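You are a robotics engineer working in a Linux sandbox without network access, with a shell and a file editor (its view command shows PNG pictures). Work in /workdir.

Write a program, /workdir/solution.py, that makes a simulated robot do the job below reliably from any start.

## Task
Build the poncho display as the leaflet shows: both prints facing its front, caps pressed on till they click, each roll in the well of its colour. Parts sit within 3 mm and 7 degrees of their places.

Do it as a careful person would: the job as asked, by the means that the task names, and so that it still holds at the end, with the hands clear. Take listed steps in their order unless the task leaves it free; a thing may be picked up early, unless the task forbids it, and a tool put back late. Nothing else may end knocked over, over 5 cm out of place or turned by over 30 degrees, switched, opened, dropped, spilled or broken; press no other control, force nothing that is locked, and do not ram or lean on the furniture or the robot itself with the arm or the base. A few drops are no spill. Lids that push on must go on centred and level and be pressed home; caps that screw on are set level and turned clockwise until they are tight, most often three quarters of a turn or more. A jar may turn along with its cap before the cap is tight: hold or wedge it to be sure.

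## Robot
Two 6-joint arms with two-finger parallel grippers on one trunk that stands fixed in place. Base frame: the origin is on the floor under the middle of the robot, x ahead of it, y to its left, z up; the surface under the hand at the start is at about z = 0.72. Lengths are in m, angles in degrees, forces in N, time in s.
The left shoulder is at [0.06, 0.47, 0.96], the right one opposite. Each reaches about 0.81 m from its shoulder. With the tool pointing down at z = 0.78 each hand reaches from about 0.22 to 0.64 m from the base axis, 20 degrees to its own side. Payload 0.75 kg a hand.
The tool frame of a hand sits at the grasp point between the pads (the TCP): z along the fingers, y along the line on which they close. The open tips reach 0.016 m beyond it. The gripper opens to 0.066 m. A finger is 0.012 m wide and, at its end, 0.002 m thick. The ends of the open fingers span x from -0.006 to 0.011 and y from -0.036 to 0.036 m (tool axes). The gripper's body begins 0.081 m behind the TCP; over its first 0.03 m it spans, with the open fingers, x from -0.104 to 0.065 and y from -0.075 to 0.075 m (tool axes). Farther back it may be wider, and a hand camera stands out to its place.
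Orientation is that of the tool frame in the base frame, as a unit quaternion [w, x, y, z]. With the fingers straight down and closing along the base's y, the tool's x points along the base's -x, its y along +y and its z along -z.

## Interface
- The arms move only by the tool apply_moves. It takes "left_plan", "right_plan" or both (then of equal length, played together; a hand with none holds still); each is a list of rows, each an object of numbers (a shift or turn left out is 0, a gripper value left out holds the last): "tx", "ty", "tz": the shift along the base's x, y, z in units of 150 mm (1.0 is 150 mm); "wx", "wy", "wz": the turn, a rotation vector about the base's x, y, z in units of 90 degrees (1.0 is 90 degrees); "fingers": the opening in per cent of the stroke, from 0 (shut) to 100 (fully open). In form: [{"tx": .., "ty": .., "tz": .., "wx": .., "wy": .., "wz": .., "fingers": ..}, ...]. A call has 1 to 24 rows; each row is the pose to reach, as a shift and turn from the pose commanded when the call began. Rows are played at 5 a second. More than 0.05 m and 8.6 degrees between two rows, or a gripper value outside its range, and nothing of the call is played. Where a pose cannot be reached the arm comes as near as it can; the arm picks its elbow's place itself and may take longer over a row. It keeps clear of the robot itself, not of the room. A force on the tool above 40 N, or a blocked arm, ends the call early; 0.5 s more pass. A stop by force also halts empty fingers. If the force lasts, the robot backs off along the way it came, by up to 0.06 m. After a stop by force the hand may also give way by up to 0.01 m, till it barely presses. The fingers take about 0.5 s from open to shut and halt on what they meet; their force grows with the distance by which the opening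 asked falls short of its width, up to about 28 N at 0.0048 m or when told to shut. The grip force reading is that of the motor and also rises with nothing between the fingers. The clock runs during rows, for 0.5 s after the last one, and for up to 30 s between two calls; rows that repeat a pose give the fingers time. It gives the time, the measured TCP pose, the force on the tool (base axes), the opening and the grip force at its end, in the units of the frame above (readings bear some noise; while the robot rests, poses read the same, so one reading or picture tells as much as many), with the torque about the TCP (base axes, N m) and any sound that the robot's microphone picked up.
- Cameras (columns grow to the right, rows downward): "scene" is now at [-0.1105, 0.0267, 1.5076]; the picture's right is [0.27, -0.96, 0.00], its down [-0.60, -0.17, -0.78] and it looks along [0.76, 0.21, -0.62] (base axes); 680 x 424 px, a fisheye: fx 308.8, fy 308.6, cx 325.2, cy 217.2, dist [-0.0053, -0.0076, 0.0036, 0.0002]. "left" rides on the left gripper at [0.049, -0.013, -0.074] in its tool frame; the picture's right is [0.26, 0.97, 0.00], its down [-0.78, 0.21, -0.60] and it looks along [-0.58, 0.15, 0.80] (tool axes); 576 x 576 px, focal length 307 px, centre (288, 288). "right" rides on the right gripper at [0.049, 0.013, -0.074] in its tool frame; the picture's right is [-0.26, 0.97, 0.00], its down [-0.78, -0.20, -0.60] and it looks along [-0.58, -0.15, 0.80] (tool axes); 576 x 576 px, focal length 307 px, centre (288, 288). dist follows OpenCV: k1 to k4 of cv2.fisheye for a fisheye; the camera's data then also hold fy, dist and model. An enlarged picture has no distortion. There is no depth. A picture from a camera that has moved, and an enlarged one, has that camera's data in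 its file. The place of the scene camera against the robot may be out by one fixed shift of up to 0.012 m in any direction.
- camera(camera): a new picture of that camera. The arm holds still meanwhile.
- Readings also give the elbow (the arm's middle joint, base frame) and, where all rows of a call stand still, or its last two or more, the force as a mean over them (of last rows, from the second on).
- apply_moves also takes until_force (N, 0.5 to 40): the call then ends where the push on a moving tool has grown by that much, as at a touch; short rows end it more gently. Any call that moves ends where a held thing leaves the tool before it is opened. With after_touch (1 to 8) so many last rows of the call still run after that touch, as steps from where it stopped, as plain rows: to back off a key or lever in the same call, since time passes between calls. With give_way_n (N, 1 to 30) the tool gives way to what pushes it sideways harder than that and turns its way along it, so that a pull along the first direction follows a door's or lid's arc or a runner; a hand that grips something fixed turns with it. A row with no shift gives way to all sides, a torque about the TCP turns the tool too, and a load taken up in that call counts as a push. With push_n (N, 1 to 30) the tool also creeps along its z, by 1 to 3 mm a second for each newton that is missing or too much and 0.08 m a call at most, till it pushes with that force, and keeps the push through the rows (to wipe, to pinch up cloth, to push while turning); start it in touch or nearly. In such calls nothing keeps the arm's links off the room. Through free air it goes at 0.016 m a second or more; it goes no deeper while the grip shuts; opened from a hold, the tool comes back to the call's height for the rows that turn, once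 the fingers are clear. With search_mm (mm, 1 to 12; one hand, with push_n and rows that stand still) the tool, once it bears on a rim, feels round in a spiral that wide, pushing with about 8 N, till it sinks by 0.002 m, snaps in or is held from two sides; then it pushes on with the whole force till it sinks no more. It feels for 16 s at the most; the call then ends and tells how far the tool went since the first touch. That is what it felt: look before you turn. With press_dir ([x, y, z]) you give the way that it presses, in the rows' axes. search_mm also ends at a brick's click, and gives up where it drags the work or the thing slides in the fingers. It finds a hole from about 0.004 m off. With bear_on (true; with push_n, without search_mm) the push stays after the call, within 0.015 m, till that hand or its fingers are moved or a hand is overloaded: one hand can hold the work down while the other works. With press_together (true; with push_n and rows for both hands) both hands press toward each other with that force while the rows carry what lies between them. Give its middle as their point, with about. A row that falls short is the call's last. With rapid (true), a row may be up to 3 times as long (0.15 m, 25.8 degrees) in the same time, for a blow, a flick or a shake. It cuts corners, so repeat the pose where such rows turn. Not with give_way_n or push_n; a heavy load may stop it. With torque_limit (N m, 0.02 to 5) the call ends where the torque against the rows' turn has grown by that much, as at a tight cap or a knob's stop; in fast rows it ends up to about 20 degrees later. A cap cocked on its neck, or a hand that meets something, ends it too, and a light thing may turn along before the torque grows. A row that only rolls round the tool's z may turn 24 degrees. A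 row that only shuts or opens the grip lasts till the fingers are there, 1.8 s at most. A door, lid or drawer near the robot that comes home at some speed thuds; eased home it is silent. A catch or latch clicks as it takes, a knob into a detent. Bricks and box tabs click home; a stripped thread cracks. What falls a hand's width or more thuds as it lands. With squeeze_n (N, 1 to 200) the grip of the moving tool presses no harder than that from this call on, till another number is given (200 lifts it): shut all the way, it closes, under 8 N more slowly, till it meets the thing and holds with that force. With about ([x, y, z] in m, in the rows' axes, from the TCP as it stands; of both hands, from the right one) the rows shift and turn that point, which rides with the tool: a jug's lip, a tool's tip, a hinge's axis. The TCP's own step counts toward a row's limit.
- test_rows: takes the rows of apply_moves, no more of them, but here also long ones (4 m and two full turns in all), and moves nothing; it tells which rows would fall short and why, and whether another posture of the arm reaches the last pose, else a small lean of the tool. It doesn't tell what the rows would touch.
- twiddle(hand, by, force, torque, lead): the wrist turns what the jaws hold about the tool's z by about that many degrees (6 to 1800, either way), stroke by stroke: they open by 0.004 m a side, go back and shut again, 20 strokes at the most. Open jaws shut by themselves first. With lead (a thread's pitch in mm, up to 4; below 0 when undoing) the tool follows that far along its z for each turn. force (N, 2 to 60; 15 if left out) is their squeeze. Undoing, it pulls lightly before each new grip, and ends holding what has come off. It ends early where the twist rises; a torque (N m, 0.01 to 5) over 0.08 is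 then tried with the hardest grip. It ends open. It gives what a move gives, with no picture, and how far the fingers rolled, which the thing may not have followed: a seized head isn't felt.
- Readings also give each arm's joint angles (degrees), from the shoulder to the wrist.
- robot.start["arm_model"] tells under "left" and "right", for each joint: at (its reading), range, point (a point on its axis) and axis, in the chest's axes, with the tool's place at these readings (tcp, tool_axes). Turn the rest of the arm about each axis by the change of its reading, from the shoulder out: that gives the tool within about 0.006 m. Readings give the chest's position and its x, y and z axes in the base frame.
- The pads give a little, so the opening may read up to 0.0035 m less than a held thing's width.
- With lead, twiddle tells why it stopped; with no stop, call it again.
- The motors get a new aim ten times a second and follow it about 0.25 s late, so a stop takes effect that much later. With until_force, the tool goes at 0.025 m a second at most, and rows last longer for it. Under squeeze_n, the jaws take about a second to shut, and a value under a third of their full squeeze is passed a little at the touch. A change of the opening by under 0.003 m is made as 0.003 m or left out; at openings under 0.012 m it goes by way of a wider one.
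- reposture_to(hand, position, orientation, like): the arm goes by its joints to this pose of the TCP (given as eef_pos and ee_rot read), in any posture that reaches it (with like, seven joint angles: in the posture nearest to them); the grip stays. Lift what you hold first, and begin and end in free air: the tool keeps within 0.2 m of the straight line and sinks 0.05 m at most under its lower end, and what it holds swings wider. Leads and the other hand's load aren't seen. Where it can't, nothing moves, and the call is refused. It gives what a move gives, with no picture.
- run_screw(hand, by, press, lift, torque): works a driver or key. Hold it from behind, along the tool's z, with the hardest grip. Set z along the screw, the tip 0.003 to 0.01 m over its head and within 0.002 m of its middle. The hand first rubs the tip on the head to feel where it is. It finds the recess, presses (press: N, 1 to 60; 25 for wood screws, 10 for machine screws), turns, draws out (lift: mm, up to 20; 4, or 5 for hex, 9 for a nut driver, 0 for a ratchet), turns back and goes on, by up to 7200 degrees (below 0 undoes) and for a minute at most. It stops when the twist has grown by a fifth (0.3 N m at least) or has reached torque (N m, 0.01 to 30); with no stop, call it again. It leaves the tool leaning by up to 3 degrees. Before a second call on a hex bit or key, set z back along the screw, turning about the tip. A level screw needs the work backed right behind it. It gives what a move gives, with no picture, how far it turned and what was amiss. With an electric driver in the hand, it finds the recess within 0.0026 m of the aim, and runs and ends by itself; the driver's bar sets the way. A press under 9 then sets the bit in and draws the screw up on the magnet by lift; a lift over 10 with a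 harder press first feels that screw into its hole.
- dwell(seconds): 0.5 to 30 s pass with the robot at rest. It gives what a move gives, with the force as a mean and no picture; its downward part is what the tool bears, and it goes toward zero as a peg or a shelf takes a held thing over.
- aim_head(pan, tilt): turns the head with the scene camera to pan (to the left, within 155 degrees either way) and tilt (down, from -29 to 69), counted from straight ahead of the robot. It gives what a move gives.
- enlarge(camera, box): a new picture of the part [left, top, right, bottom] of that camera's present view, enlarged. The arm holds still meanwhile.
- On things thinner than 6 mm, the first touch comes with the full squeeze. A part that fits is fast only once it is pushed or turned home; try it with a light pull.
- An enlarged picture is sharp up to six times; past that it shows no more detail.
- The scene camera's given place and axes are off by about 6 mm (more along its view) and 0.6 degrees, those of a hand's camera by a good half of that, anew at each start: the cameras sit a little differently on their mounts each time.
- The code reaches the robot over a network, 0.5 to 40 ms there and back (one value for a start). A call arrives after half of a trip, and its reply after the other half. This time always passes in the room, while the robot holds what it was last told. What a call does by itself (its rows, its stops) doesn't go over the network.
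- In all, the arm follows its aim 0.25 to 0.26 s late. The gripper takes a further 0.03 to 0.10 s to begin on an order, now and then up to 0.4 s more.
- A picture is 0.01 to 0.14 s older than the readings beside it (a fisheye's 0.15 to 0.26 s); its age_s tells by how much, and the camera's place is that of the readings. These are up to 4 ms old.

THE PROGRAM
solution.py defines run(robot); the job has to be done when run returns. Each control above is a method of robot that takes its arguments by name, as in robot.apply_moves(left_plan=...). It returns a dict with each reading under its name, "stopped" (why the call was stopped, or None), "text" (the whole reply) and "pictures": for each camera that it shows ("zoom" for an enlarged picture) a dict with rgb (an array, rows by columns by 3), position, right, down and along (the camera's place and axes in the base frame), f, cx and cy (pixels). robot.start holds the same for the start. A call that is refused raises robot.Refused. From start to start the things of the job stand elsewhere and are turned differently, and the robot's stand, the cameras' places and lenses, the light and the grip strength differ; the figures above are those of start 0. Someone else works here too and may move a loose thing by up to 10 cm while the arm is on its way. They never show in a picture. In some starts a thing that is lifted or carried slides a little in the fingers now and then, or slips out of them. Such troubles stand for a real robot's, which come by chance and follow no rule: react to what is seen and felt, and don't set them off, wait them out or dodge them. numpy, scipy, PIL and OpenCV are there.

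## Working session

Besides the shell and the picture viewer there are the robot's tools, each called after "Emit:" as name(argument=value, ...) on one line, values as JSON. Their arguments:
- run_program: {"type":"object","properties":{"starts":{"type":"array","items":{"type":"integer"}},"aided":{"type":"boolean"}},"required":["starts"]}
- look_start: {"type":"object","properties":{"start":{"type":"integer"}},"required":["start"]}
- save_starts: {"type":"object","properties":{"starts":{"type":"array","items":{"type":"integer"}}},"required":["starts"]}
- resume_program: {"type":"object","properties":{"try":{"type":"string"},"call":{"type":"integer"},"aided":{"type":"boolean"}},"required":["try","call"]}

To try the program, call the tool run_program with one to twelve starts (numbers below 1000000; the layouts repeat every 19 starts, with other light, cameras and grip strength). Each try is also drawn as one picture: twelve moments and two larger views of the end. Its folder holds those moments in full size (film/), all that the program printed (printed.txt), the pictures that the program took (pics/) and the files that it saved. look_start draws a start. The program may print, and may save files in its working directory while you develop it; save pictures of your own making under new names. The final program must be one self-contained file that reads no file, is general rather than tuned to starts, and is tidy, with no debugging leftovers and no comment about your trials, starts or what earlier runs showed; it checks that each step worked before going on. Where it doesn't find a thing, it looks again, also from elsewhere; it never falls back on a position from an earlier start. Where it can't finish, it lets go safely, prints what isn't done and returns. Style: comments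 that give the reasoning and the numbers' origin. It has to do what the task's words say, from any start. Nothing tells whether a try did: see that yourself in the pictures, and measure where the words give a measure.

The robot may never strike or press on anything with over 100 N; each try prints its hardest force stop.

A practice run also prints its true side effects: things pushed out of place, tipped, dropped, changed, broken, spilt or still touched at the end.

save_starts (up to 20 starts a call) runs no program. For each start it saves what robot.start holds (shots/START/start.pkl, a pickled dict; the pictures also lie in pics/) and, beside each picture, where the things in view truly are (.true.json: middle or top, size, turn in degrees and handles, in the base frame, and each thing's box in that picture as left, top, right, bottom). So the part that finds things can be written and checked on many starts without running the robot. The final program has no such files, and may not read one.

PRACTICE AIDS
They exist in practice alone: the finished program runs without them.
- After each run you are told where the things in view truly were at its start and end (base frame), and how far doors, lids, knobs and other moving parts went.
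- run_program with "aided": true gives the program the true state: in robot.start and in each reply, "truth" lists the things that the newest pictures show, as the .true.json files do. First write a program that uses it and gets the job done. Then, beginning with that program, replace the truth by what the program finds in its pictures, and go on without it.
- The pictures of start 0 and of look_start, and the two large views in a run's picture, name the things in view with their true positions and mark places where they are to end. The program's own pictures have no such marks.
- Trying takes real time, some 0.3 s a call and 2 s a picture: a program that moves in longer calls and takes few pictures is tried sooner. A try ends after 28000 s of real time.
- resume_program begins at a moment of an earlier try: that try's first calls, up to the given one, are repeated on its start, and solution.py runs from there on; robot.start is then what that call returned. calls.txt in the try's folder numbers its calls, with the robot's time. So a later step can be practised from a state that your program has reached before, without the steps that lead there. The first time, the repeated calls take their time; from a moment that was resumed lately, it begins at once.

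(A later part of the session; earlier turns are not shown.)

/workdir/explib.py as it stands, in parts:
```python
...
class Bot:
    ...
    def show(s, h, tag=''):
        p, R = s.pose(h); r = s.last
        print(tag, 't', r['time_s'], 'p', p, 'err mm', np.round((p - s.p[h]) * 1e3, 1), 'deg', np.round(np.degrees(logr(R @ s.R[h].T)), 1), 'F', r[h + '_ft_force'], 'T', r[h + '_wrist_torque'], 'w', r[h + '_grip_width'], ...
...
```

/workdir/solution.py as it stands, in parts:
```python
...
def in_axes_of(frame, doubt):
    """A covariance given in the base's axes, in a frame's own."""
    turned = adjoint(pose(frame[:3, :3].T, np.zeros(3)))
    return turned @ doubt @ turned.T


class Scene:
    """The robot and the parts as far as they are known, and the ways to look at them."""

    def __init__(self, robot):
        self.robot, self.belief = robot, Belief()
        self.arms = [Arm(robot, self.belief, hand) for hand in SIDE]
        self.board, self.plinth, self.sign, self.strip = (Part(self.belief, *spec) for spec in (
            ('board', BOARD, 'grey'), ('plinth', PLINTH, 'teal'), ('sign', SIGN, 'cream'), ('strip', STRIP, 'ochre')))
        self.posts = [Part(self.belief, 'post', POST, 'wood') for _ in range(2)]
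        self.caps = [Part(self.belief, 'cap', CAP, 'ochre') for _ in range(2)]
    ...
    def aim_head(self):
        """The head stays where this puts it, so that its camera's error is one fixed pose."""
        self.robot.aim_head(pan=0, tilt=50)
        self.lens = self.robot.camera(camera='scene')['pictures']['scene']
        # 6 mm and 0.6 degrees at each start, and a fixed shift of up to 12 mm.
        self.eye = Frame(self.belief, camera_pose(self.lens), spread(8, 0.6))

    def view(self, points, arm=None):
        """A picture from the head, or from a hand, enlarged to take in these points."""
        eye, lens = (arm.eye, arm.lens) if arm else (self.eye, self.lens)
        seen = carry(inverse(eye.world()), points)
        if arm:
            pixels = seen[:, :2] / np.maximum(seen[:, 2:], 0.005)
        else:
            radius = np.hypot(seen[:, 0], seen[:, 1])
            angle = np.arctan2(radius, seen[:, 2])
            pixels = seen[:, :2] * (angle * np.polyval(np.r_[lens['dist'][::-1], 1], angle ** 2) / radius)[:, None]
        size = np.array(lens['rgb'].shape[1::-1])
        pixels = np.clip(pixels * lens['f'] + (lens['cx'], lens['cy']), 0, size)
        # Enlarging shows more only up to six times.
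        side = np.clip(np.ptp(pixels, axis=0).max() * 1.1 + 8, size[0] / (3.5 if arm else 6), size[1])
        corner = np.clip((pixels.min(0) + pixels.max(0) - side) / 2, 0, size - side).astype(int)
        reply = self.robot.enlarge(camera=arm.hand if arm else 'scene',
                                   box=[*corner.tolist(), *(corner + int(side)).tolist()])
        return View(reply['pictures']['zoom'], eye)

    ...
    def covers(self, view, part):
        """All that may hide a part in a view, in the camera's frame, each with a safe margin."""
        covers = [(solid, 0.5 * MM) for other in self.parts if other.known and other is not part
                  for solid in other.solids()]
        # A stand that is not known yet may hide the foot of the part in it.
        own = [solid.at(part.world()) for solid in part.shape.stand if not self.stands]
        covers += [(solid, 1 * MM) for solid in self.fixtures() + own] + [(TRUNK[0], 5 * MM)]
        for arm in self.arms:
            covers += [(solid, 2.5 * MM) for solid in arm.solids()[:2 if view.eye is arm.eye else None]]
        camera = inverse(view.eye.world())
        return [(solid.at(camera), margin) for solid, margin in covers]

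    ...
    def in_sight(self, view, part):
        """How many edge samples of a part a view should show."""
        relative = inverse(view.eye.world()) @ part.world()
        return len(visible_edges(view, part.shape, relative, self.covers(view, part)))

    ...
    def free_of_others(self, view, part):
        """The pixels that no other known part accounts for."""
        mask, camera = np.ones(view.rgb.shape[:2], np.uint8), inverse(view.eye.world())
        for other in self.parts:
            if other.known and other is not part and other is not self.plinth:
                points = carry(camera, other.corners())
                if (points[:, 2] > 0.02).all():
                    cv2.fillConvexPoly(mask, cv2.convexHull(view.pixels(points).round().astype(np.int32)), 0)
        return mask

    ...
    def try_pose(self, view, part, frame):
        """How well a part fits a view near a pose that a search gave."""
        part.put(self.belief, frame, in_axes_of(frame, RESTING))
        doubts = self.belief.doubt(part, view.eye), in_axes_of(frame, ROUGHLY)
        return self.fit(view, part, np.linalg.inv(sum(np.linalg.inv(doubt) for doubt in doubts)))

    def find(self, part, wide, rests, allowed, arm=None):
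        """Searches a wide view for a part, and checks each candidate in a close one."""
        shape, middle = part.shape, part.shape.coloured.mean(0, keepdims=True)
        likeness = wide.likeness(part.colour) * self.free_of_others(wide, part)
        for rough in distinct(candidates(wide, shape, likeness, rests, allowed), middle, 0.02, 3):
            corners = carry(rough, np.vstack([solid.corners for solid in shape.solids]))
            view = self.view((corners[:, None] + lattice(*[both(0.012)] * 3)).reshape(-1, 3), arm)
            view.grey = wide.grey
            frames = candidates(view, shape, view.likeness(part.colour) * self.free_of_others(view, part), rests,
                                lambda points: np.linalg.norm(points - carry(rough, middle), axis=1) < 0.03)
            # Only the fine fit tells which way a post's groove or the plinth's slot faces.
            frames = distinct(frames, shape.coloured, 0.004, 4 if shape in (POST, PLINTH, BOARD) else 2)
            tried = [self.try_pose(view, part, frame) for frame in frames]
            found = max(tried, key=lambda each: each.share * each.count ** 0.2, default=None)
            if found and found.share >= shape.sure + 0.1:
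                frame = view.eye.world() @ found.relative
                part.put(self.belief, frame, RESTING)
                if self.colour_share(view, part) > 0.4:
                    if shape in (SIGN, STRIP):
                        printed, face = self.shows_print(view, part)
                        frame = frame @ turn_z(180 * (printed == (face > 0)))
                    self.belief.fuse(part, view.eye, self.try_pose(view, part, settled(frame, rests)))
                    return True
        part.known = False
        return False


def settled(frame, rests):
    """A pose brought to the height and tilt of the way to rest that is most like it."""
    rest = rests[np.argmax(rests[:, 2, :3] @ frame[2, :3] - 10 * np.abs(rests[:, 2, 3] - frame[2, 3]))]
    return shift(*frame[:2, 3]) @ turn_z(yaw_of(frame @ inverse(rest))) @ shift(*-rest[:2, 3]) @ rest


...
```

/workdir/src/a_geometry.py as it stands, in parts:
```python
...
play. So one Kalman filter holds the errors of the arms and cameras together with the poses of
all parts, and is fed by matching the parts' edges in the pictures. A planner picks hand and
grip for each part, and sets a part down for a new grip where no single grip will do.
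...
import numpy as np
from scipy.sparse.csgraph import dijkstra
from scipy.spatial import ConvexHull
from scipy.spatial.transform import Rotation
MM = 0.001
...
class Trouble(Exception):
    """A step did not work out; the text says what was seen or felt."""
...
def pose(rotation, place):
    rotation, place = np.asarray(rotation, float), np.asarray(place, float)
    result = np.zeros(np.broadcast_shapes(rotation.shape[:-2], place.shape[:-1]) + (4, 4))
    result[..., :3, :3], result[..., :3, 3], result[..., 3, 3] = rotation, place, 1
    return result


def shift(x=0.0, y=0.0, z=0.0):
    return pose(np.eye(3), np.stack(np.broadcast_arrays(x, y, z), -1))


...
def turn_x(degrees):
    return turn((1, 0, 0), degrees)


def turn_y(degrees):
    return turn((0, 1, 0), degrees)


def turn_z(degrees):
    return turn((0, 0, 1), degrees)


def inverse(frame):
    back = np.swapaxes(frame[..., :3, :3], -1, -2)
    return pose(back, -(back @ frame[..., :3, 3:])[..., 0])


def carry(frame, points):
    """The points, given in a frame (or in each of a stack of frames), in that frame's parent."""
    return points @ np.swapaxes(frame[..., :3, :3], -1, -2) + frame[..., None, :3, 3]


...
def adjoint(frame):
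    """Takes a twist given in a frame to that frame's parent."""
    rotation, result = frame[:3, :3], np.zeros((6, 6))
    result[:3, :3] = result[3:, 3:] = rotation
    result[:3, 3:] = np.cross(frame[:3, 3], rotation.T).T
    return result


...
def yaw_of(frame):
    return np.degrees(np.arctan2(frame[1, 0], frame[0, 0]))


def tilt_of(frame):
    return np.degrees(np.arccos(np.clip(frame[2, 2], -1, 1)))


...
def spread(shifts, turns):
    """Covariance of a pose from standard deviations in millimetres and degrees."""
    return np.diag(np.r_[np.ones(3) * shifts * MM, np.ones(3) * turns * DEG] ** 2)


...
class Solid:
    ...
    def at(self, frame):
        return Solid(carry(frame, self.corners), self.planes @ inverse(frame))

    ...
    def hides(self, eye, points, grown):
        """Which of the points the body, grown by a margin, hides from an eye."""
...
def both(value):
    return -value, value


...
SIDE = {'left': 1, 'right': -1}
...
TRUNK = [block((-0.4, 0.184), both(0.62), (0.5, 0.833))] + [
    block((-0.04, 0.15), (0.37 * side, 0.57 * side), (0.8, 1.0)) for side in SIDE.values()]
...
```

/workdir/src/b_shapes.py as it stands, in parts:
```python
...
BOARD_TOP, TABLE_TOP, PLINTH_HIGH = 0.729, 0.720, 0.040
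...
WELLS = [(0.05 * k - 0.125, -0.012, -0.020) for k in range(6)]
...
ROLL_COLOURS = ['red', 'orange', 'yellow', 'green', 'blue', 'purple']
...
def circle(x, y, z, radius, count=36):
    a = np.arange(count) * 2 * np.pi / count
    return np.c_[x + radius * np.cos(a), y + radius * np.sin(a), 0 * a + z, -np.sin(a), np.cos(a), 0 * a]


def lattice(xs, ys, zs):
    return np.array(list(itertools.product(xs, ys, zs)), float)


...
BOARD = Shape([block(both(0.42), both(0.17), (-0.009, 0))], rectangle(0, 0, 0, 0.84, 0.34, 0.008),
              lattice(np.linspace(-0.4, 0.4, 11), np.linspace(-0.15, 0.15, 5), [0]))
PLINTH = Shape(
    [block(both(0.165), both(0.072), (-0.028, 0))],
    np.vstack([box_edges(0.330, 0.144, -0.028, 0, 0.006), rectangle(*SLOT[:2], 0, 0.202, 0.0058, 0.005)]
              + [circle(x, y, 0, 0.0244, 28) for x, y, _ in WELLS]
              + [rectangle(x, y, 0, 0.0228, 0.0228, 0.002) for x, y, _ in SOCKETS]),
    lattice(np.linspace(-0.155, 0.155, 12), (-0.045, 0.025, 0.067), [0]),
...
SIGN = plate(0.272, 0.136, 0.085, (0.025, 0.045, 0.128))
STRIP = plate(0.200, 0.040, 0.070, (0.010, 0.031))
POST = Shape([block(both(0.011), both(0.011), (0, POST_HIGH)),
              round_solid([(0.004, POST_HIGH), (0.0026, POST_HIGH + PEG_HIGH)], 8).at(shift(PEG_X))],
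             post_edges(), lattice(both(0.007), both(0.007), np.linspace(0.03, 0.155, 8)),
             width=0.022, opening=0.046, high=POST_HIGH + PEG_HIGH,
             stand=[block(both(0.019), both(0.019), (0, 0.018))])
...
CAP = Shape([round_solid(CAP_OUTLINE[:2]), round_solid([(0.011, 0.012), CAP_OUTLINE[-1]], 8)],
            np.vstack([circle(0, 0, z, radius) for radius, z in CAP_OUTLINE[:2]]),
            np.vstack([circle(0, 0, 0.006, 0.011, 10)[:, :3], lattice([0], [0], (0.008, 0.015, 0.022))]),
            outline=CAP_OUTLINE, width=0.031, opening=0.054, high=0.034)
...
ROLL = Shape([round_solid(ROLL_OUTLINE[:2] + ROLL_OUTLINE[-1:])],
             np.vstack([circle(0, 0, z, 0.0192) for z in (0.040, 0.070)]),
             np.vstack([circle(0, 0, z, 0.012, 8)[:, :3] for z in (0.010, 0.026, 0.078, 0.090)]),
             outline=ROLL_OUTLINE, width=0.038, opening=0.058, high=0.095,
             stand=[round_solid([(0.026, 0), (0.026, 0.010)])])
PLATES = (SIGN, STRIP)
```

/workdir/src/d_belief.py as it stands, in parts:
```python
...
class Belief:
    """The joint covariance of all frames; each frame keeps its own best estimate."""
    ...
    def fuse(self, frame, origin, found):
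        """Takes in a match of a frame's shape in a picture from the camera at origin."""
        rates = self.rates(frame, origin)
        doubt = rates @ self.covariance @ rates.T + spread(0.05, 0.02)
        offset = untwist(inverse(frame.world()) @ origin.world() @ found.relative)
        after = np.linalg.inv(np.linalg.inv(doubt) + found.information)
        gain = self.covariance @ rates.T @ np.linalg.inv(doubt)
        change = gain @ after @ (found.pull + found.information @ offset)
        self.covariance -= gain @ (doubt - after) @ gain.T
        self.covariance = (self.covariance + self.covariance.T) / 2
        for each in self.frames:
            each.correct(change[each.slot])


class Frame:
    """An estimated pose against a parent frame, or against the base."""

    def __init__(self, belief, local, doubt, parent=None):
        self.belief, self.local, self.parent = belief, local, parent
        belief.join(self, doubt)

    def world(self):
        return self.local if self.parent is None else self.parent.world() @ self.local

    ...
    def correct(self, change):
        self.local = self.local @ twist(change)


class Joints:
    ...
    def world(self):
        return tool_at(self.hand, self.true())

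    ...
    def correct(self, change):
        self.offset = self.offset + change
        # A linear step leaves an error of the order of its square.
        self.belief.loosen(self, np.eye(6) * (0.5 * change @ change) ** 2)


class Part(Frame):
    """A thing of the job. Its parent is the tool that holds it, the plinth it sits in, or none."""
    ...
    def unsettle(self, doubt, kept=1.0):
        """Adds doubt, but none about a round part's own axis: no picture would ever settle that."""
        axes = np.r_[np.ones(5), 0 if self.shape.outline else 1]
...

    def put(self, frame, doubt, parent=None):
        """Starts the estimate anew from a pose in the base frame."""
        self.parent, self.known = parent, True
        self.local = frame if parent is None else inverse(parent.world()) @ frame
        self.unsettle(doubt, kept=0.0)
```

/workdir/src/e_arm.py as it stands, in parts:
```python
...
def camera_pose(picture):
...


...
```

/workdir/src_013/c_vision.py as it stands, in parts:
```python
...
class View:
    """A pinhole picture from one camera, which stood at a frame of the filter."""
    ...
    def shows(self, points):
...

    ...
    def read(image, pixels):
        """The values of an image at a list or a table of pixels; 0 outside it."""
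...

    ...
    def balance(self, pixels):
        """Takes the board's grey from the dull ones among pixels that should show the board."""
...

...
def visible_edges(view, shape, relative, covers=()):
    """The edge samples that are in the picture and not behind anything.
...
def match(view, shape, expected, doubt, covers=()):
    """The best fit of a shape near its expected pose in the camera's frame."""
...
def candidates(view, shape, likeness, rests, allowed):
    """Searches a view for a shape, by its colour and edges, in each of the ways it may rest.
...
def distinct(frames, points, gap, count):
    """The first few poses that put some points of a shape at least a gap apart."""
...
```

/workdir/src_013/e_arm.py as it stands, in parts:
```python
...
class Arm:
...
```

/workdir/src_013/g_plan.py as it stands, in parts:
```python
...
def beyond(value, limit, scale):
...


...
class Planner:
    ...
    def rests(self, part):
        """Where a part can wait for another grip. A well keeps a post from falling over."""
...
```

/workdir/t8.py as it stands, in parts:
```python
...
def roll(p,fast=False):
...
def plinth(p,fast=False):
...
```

```bash
cd /workdir; python3 - <<'EOF'
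import re
p='src/d_belief.py'; s=open(p).read()
s=s.replace('''        for each in self.frames:
            each.correct(change[each.slot])

''','''        for each in self.frames:
            each.correct(change[each.slot])

    def saved(self):
        return self.covariance.copy(), [dict(vars(frame)) for frame in self.frames]

    def restore(self, saved):
        self.covariance = saved[0].copy()
        for frame, values in zip(self.frames, saved[1]):
            vars(frame).update(values)

''')
s=s.replace('''    def put(self, frame, doubt, parent=None):
        """Starts the estimate anew from a pose in the base frame."""
        self.parent, self.known = parent, True
        self.local = frame if parent is None else inverse(parent.world()) @ frame
        self.unsettle(doubt, kept=0.0)
''','''    def put(self, frame, doubt, parent=None):
        """Starts the estimate anew from a pose in the base frame."""
        self.parent, self.known = parent, True
        self.local = frame if parent is None else inverse(parent.world()) @ frame
        self.unsettle(doubt, kept=0.0)

    def lose(self):
        """Keeps the last pose only as a hint for the search."""
        self.local, self.parent, self.known = self.world(), None, False

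    def twins(self):
        """The turns after which a post or a roll looks much the same; a lying one may be end for end."""
        turns = turn_z(np.arange(0, 360, 90 if self.shape is POST else 360))
        if self.shape in (POST, ROLL) and tilt_of(self.world()) > 45:
            high = self.shape.solids[0].corners[:, 2].max()
            turns = np.vstack([turns, shift(z=high) @ turn_x(180) @ turns])
        return turns
''')
open(p,'w').write(s)
p='src/a_geometry.py'; s=open(p).read()
s=s.replace("from scipy.sparse.csgraph import dijkstra\n","from scipy.optimize import linear_sum_assignment\nfrom scipy.sparse.csgraph import dijkstra\n")
open(p,'w').write(s)
EOF
cat > src/f_scene.py <<'EOF'


# --------------------------------------------------------------------------------- looking

# In the base's axes. A part that stands on the board may be anywhere on it, but is level and
# at its height; one that has fallen may lie on the table, or with an end on something.
STANDING = spread((50, 50, 0.3), (0.3, 0.3, 20))
FALLEN = spread((50, 50, 8), (8, 8, 20))
# How far from the truth a search leaves a part; it tells nothing about height and tilt.
ROUGHLY = spread((3, 3, 1000), (90, 90, 4))
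TABLE = lattice((0.24, 0.70), both(0.52), (TABLE_TOP, 0.82))
AS_IT_IS = np.eye(4)


def in_axes_of(frame, doubt):
    """A covariance given in the base's axes, in a frame's own."""
    turned = adjoint(pose(frame[:3, :3].T, np.zeros(3)))
    return turned @ doubt @ turned.T


def ways_to_stand(shape):
    """The poses in which a shape stands on the board over the base's origin, finely enough to find it."""
    angles = {BOARD: np.arange(70, 111, 1.5), PLINTH: np.arange(0, 360, 3), SIGN: np.arange(0, 180, 2),
              STRIP: np.arange(0, 180, 3), POST: np.arange(0, 360, 15)}.get(shape, np.zeros(1))
    return shift(z=BOARD_TOP + PLINTH_HIGH * (shape is PLINTH)) @ turn_z(angles)


def on_floor(shape, turns):
    """The poses with those turns in which a shape touches the level of the origin, centred over it."""
    corners = carry(turns, np.vstack([solid.corners for solid in shape.solids]))
    return shift(*-corners[..., :2].mean(1).T, -corners[..., 2].min(1)) @ turns


def ways_to_lie(shape):
    """Likewise for a shape that has fallen over; a cap lies on its wall or on its cone."""
    angles, tips = {POST: (np.arange(0, 180, 4), [turn_y(90)]), ROLL: (np.arange(0, 180, 6), [turn_y(90)]),
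                    CAP: (np.arange(0, 360, 15), turn_y([90, 123]))}.get(shape, (np.arange(0, 180, 2), [turn_x(90)]))
    return shift(z=BOARD_TOP) @ on_floor(shape, (turn_z(angles)[:, None] @ tips).reshape(-1, 4, 4))


def settled(frame, rests):
    """A pose brought to the height and tilt of the way to rest that is most like it."""
    rest = rests[np.argmax(rests[:, 2, :3] @ frame[2, :3])]
    return shift(*frame[:2, 3]) @ turn_z(yaw_of(frame @ inverse(rest))) @ shift(*-rest[:2, 3]) @ rest


def tells(found, part):
    """Whether a view shows enough of a part to say if it is there."""
    return found.count >= min(0.15 * len(part.shape.creases) + 12, 40)


class Scene:
    """The robot and the parts as far as they are known, and the ways to look at them."""

    def __init__(self, robot):
        self.robot, self.belief, self.arms = robot, Belief(), []
        self.arms += [Arm(robot, self.belief, hand, self.arms) for hand in SIDE]
        self.board, self.plinth, self.sign, self.strip = (Part(self.belief, *spec) for spec in (
            ('board', BOARD, 'grey'), ('plinth', PLINTH, 'teal'), ('sign', SIGN, 'cream'), ('strip', STRIP, 'ochre')))
        self.posts = [Part(self.belief, 'post', POST, 'wood') for _ in range(2)]
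        self.caps = [Part(self.belief, 'cap', CAP, 'ochre') for _ in range(2)]
        self.rolls = [Part(self.belief, colour + ' roll', ROLL, colour) for colour in ROLL_COLOURS]
        self.parts = [self.plinth, self.sign, *self.rolls, self.strip, *self.posts, *self.caps]
        self.stands, self.lens, self.eye = [], None, None

    def aim_head(self):
        """The head stays where this puts it, so that its camera's error is one fixed pose."""
        self.robot.aim_head(pan=0, tilt=50)
        self.lens = self.robot.camera(camera='scene')['pictures']['scene']
        # 6 mm and 0.6 degrees at each start, and a fixed shift of up to 12 mm.
        self.eye = Frame(self.belief, camera_pose(self.lens), spread(8, 0.6))

    def view(self, points, arm=None):
        """A picture from the head, or from a hand, enlarged to take in these points."""
        eye, lens = (arm.eye, arm.lens) if arm else (self.eye, self.lens)
        seen = carry(inverse(eye.world()), points)
        if arm:
            pixels = seen[:, :2] / np.maximum(seen[:, 2:], 0.005)
        else:
            radius = np.hypot(seen[:, 0], seen[:, 1])
            angle = np.arctan2(radius, seen[:, 2])
            pixels = seen[:, :2] * (angle * np.polyval(np.r_[lens['dist'][::-1], 1], angle ** 2) / radius)[:, None]
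        size = np.array(lens['rgb'].shape[1::-1])
        pixels = np.clip(pixels * lens['f'] + (lens['cx'], lens['cy']), 0, size)
        # Enlarging shows more only up to six times.
        side = np.clip(np.ptp(pixels, axis=0).max() * 1.1 + 8, size[0] / (3.5 if arm else 6), size[1])
        corner = np.clip((pixels.min(0) + pixels.max(0) - side) / 2, 0, size - side).astype(int)
        reply = self.robot.enlarge(camera=arm.hand if arm else 'scene',
                                   box=[*corner.tolist(), *(corner + int(side)).tolist()])
        return View(reply['pictures']['zoom'], eye)

    def overview(self, points, arm=None):
        """A view with its colours set against the board, or against where a board can be."""
        view = self.view(points, arm)
        frame = self.board.world() if self.board.known else shift(0.44, 0, BOARD_TOP) @ turn_z(90)
        points = carry(frame, lattice(np.linspace(-0.38, 0.38, 77), np.linspace(-0.14, 0.14, 29), [0]))
        view.balance(view.pixels(carry(inverse(view.eye.world()), points)))
        return view

    def fixtures(self):
        return [solid.at(self.board.world()) for solid in self.stands]

    def over(self, part, beyond):
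        """A test for points that lie over the board or the plinth, or not far beyond."""
        frame, sizes = inverse(part.world()), part.shape.solids[0].corners.max(0)[:2]
        return lambda points: (np.abs(carry(frame, points)[:, :2]) < sizes + beyond).all(1)

    def covers(self, view, part):
        """All that may hide a part in a view, in the camera's frame, each with a safe margin."""
        covers = [(solid, 0.5 * MM) for other in self.parts if other.known and other is not part
                  for solid in other.solids()]
        # A stand that is not known yet may hide the foot of the part in it.
        own = [solid.at(part.world()) for solid in part.shape.stand if not self.stands]
        covers += [(solid, 1 * MM) for solid in self.fixtures() + own] + [(TRUNK[0], 5 * MM)]
        for arm in self.arms:
            # To a hand's own camera the margin of its fingers must not hide what lies between them.
            solids = arm.solids(wider=0.009)[:2] if view.eye is arm.eye else arm.solids()
            covers += [(solid, 2.5 * MM) for solid in solids]
        camera = inverse(view.eye.world())
        return [(solid.at(camera), margin) for solid, margin in covers]

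    def unhidden(self, view, part, points):
        """The pixels of those points of a part that a view shows."""
        points = carry(inverse(view.eye.world()) @ part.world(), points)
        shown = view.shows(points)
        for solid, margin in self.covers(view, part):
            shown &= ~solid.hides(np.zeros(3), points, margin)
        return view.pixels(points[shown])

    def in_sight(self, view, part):
        """How many edge samples of a part a view should show."""
        relative = inverse(view.eye.world()) @ part.world()
        return len(visible_edges(view, part.shape, relative, self.covers(view, part)))

    def fit(self, view, part, doubt=None):
        if doubt is None:
            doubt = self.belief.doubt(part, view.eye) + spread(0.2, 0.1)
        return match(view, part.shape, inverse(view.eye.world()) @ part.world(), doubt, self.covers(view, part))

    def observe(self, view, part):
        """Learns from a view that shows a part. Gives the evidence for it, or against it below 0."""
        found = self.fit(view, part)
        if not tells(found, part):
            return 0.0
        if found.share > part.shape.sure:
            self.belief.fuse(part, view.eye, found)
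        return found.count * (found.share - part.shape.sure)

    def confirm(self, views, part, guesses, hasty=True):
        """Tries guesses, each a change of a part's pose with its doubt, and keeps the best.

        If hasty, the first that no view speaks against will do. Gives the evidence for the best."""
        # The view that shows more of the part goes first, as it is less easily misled.
        views = sorted(views, key=lambda view: -self.in_sight(view, part))
        before, tried = self.belief.saved(), []
        for change, doubt in guesses:
            part.local = part.local @ change
            part.unsettle(doubt)
            evidence = [self.observe(view, part) for view in views]
            if hasty and min(evidence) >= 0 and (max(evidence) > 0 or not tried):
                return sum(evidence)
            # A later guess has to be clearly better than the first.
            tried.append((sum(evidence) - 6 * bool(tried), sum(evidence), self.belief.saved()))
            self.belief.restore(before)
        _, evidence, after = max(tried, key=lambda entry: entry[0])
        if evidence > 0:
            self.belief.restore(after)
        return evidence or tried[0][1]

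    def pick_twin(self, views, part):
        """Settles which way a post's groove faces, and which end of a lying part is its foot."""
        twins = part.twins()
        if len(twins) > 1:
            self.confirm(views, part, [(twin, spread(1, 0.7)) for twin in twins], hasty=False)

    def free_of_others(self, view, part):
        """The pixels that no other known part accounts for."""
        mask, camera = np.ones(view.rgb.shape[:2], np.uint8), inverse(view.eye.world())
        for other in self.parts:
            if other.known and other is not part and other is not self.plinth:
                points = carry(camera, other.corners())
                if (points[:, 2] > 0.02).all():
                    cv2.fillConvexPoly(mask, cv2.convexHull(view.pixels(points).round().astype(np.int32)), 0)
        return mask

    def colour_share(self, view, part, points, colour):
        values = view.read(view.likeness(colour), self.unhidden(view, part, points))
        return values.mean() if len(values) else 0.0

    def turn_to_print(self, view, part):
        """By how many degrees a plate's pose has to be turned to have its print toward -y, or None."""
        long, high = np.ptp(part.shape.solids[0].corners, axis=0)[[0, 2]]
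        face = np.sign((inverse(part.world()) @ view.eye.world())[1, 3])
        points = lattice(np.linspace(-0.42, 0.42, 80) * long, [0.0025 * face], np.linspace(0.48, 0.85, 16) * high)
        values = view.read(view.smooth, self.unhidden(view, part, points)) / view.grey
        if len(values) < 200:
            return None
        # Letters are dark on a lighter ground; the strip's ground is ochre. Both backs are plain and pale.
        dark, light = np.percentile(values.sum(1), (5, 70))
        printed = dark < 0.7 * light or np.median(values.min(1) / values.max(1)) < 0.5
        return 180 * (printed == (face > 0))

    def well_colours(self):
        """The rolls in the order of the coloured rings around the wells."""
        view = self.overview(self.plinth.corners())
        rings = [circle(x, y, 0, 0.0224)[:, :3] for x, y, _ in WELLS]
        shares = np.array([[self.colour_share(view, self.plinth, ring, roll.colour) for roll in self.rolls]
                           for ring in rings])
        wells, order = linear_sum_assignment(-shares)
        if np.sort(shares[wells, order])[1] < 0.15:
            raise Trouble('the colours of the wells cannot be told')
        return [self.rolls[k] for k in order]

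    def try_pose(self, view, part, frame, doubt):
        """How well a part fits a view near a pose that a search gave."""
        part.put(frame, in_axes_of(frame, doubt))
        doubts = self.belief.doubt(part, view.eye), in_axes_of(frame, ROUGHLY)
        return self.fit(view, part, np.linalg.inv(sum(np.linalg.inv(each + spread(0.01, 0.01)) for each in doubts)))

    def find(self, part, wide, rests, doubt, allowed, arm=None):
        """Searches a wide view for a part, and checks each candidate in a close one."""
        shape, middle = part.shape, part.shape.coloured.mean(0, keepdims=True)
        likeness = wide.likeness(part.colour) * self.free_of_others(wide, part)
        for rough in distinct(candidates(wide, shape, likeness, rests, allowed), middle, 0.02, 3):
            corners = carry(rough, np.vstack([solid.corners for solid in shape.solids]))
            view = self.view((corners[:, None] + lattice(*[both(0.012)] * 3)).reshape(-1, 3), arm)
            view.grey = wide.grey
            frames = candidates(view, shape, view.likeness(part.colour) * self.free_of_others(view, part), rests,
                                lambda points: np.linalg.norm(points - carry(rough, middle), axis=1) < 0.03)
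            # Only the fine fit tells which way a post's groove or the plinth's slot faces.
            frames = distinct(frames, shape.coloured, 0.004, 4 if shape in (POST, PLINTH, BOARD, CAP) else 2)
            tried = [self.try_pose(view, part, frame, doubt) for frame in frames]
            found = max(tried, key=lambda each: each.share * each.count ** 0.2, default=None)
            if found and tells(found, part) and found.share > shape.sure + 0.1:
                part.put(view.eye.world() @ found.relative, doubt)
                turned = self.turn_to_print(view, part) if shape in PLATES else 0
                if turned is not None and self.colour_share(view, part, shape.coloured, part.colour) > 0.4:
                    found = self.try_pose(view, part, settled(part.world(), rests) @ turn_z(turned), doubt)
                    if found.share > shape.sure:
                        self.belief.fuse(part, view.eye, found)
                        self.pick_twin([view], part)
                        return True
        part.known = False
        return False

    def find_anyhow(self, part, wide, arm=None):
        """Searches a view for a part that stands or lies on the board, the table or the plinth."""
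        standing, on_plinth = ways_to_stand(part.shape), shift(z=PLINTH_HIGH - 0.008)
        if self.find(part, wide, standing, STANDING, self.over(self.board, 0.01), arm):
            return True
        lying = ways_to_lie(part.shape)
        ways = [(lying, self.over(self.board, 0.2)), (on_plinth @ lying, self.over(self.plinth, 0.03)),
                (on_plinth @ standing, self.over(self.plinth, 0)), (standing, self.over(self.board, 0.2))]
        return any(self.find(part, wide, rests, FALLEN, allowed, arm) for rests, allowed in ways[3 * (part is self.plinth):])
EOF
```

```text
(no output)
```

```bash
cd /workdir; grep -h "CAP \|snap\|STEP.*cap" runs/013_start5/dev.txt runs/013_start2/dev.txt | cut -c1-130 | head -70
```

```text
[121   230s] STEP 4 cap [0]
[156   295s] CAP hover [ 0.5 -1.5 -1.1  0.   0.3 -0.4]
[157   297s] CAP down [ 1.9 -1.3  7.9 -0.3 -1.  -0.2]
[159   300s] CAP hover [-1.7 -0.2  0.3 -0.1  0.3 -0.2]
[160   302s] CAP down [ 4.   1.4  8.2 -0.5 -1.2  0.4]
[165   306s] CAP hover [-1.8  0.2 -0.4  0.1  0.3 -0.1]
[166   308s] CAP down [ 3.7  1.6  7.8 -0.1 -1.1  0.3]
[168   311s] CAP hover [-0.3  0.1 -0.1  0.  -0.2 -0.1]
[169   313s] CAP down [ 4.4  0.3  8.1 -0.2 -1.4  0.4]
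[174   317s] CAP hover [-0.5 -0.2  0.7  0.1  0.2  0.3]
[175   319s] CAP down [ 4.   0.2  7.7 -0.2 -1.1  0.2]
[177   322s] CAP hover [ 0.4  0.2  3.1  0.1 -0.1 -0.1]
[178   324s] CAP down [ 3.5 -0.2  7.9 -0.2 -1.3  0.3]
[183   329s] CAP hover [-0.6 -0.4  0.   0.2  0.3  0.1]
[184   330s] CAP down [ 3.3 -0.9  8.  -0.1 -0.8  0.3]
[186   333s] CAP hover [-0.2  0.6 -0.6  0.  -0.   0.2]
[187   335s] CAP down [ 3.4  1.3  8.3 -0.2 -1.   0.4]
[188   336s] CAP force 6 [ 2.4  4.3  5.8  1.6 -1.2 -0.4] [7.1, -4.5, 20.6] 0.0293
[189   338s] CAP force 11 [ 1.   6.6  5.1  2.1 -1.  -0.6] [3.7, -2.0, 25.6] 0.0291
[190   339s] CAP force 16 [-14.3  18.8 -38.4   4.9   4.4  -1.3] [0.2, -0.5, 2.6] 0.0285
[191   340s] CAP force 21 [-15.9  24.3 -39.5   6.3   4.8  -1.3] [-1.2, 0.4, 2.3] 0.0285
[192   342s] CAP force 26 [-19.1  30.4 -48.7   8.3   5.8  -2.4] [1.3, -0.8, 4.0] 0.0285
[193   343s] CAP force 31 [-24.5  35.4 -59.3  10.    7.4  -2.6] [1.5, 0.3, 3.9] 0.0285
[196   348s] STEP 5 cap [1]
[158   268s] STEP 4 cap [1]
[173   293s] CAP hover [ 0.6 -1.   1.6 -0.1 -0.   0.2]
[174   295s] CAP down [-0.7  3.7 10.6  1.5  0.   0.1]
[176   298s] CAP hover [-0.6  1.9  1.3  0.3  0.   0.1]
[177   300s] CAP down [-0.4  2.7 10.3  1.3  0.3  0.1]
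[182   306s] CAP hover [ 0.  -0.7 -6.3 -0.5  0.1  0.1]
[183   307s] CAP down [-0.3  0.7  2.5  0.1  0.2 -0. ]
[184   308s] CAP force 6 [ 0.3 -0.7  2.3  0.  -0.6  0.4] [3.0, 5.3, 9.4] 0.0301
[185   310s]    text: apply_moves ['heard: snap'] None
[185   310s] CAP force 11 [ 2.1 -1.3 -0.3 -0.2 -1.2  0.3] [2.8, 5.1, 23.9] 0.0301
[186   312s] CAP force 16 [  5.4 -14.3 -42.5  -5.3  -2.8   1.5] [-0.5, 0.4, 13.5] 0.0227
[187   313s] CAP force 21 [  5.1 -15.9 -42.5  -5.6  -3.7   1.8] [3.9, 6.6, 10.3] 0.0227
[188   314s] CAP force 26 [  6.6 -21.  -50.9  -7.3  -4.3   1.9] [-2.1, -1.7, 15.3] 0.0218
[189   316s] CAP force 31 [  2.8 -29.6 -66.3  -9.1  -6.7   5.1] [7.4, 12.4, 18.6] 0.0148
[192   320s] STEP 5 cap [0]
[209   353s] CAP hover [-0.9  0.   1.7 -0.1 -0.  -0.3]
[210   355s] CAP down [ 0.7 -2.4 10.3 -1.  -0.4  0.1]
[212   358s] CAP hover [ 0.3 -0.2  0.4  0.1  0.  -0.1]
[213   359s] CAP down [ 0.6 -0.3  2.7 -0.3 -0.  -0. ]
[214   361s]    text: apply_moves ['heard: snap'] None
[214   361s] CAP force 6 [ 1.3 -0.5  1.2 -0.1 -0.7 -0.1] [1.4, 1.3, 18.2] 0.0293
[215   362s] CAP force 11 [ 1.3  0.8  1.   0.2 -0.6 -0.3] [4.1, 3.1, 23.4] 0.0293
[216   363s] CAP force 16 [ 2.1  1.7 -3.3  0.5 -0.9 -0.5] [3.7, 1.8, 26.5] 0.0295
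[217   365s] CAP force 21 [ 2.1  2.4 -6.7  1.2 -1.1 -0.4] [-2.7, -6.1, 24.9] 0.029
[218   366s] CAP force 26 [ 1.7  2.8 -6.8  1.3 -1.3 -1.1] [8.3, 6.3, 22.6] 0.029
[219   367s] CAP force 31 [  4.    7.9 -14.5   2.8  -1.7  -1. ] [3.5, 1.4, 22.7] 0.0277
```

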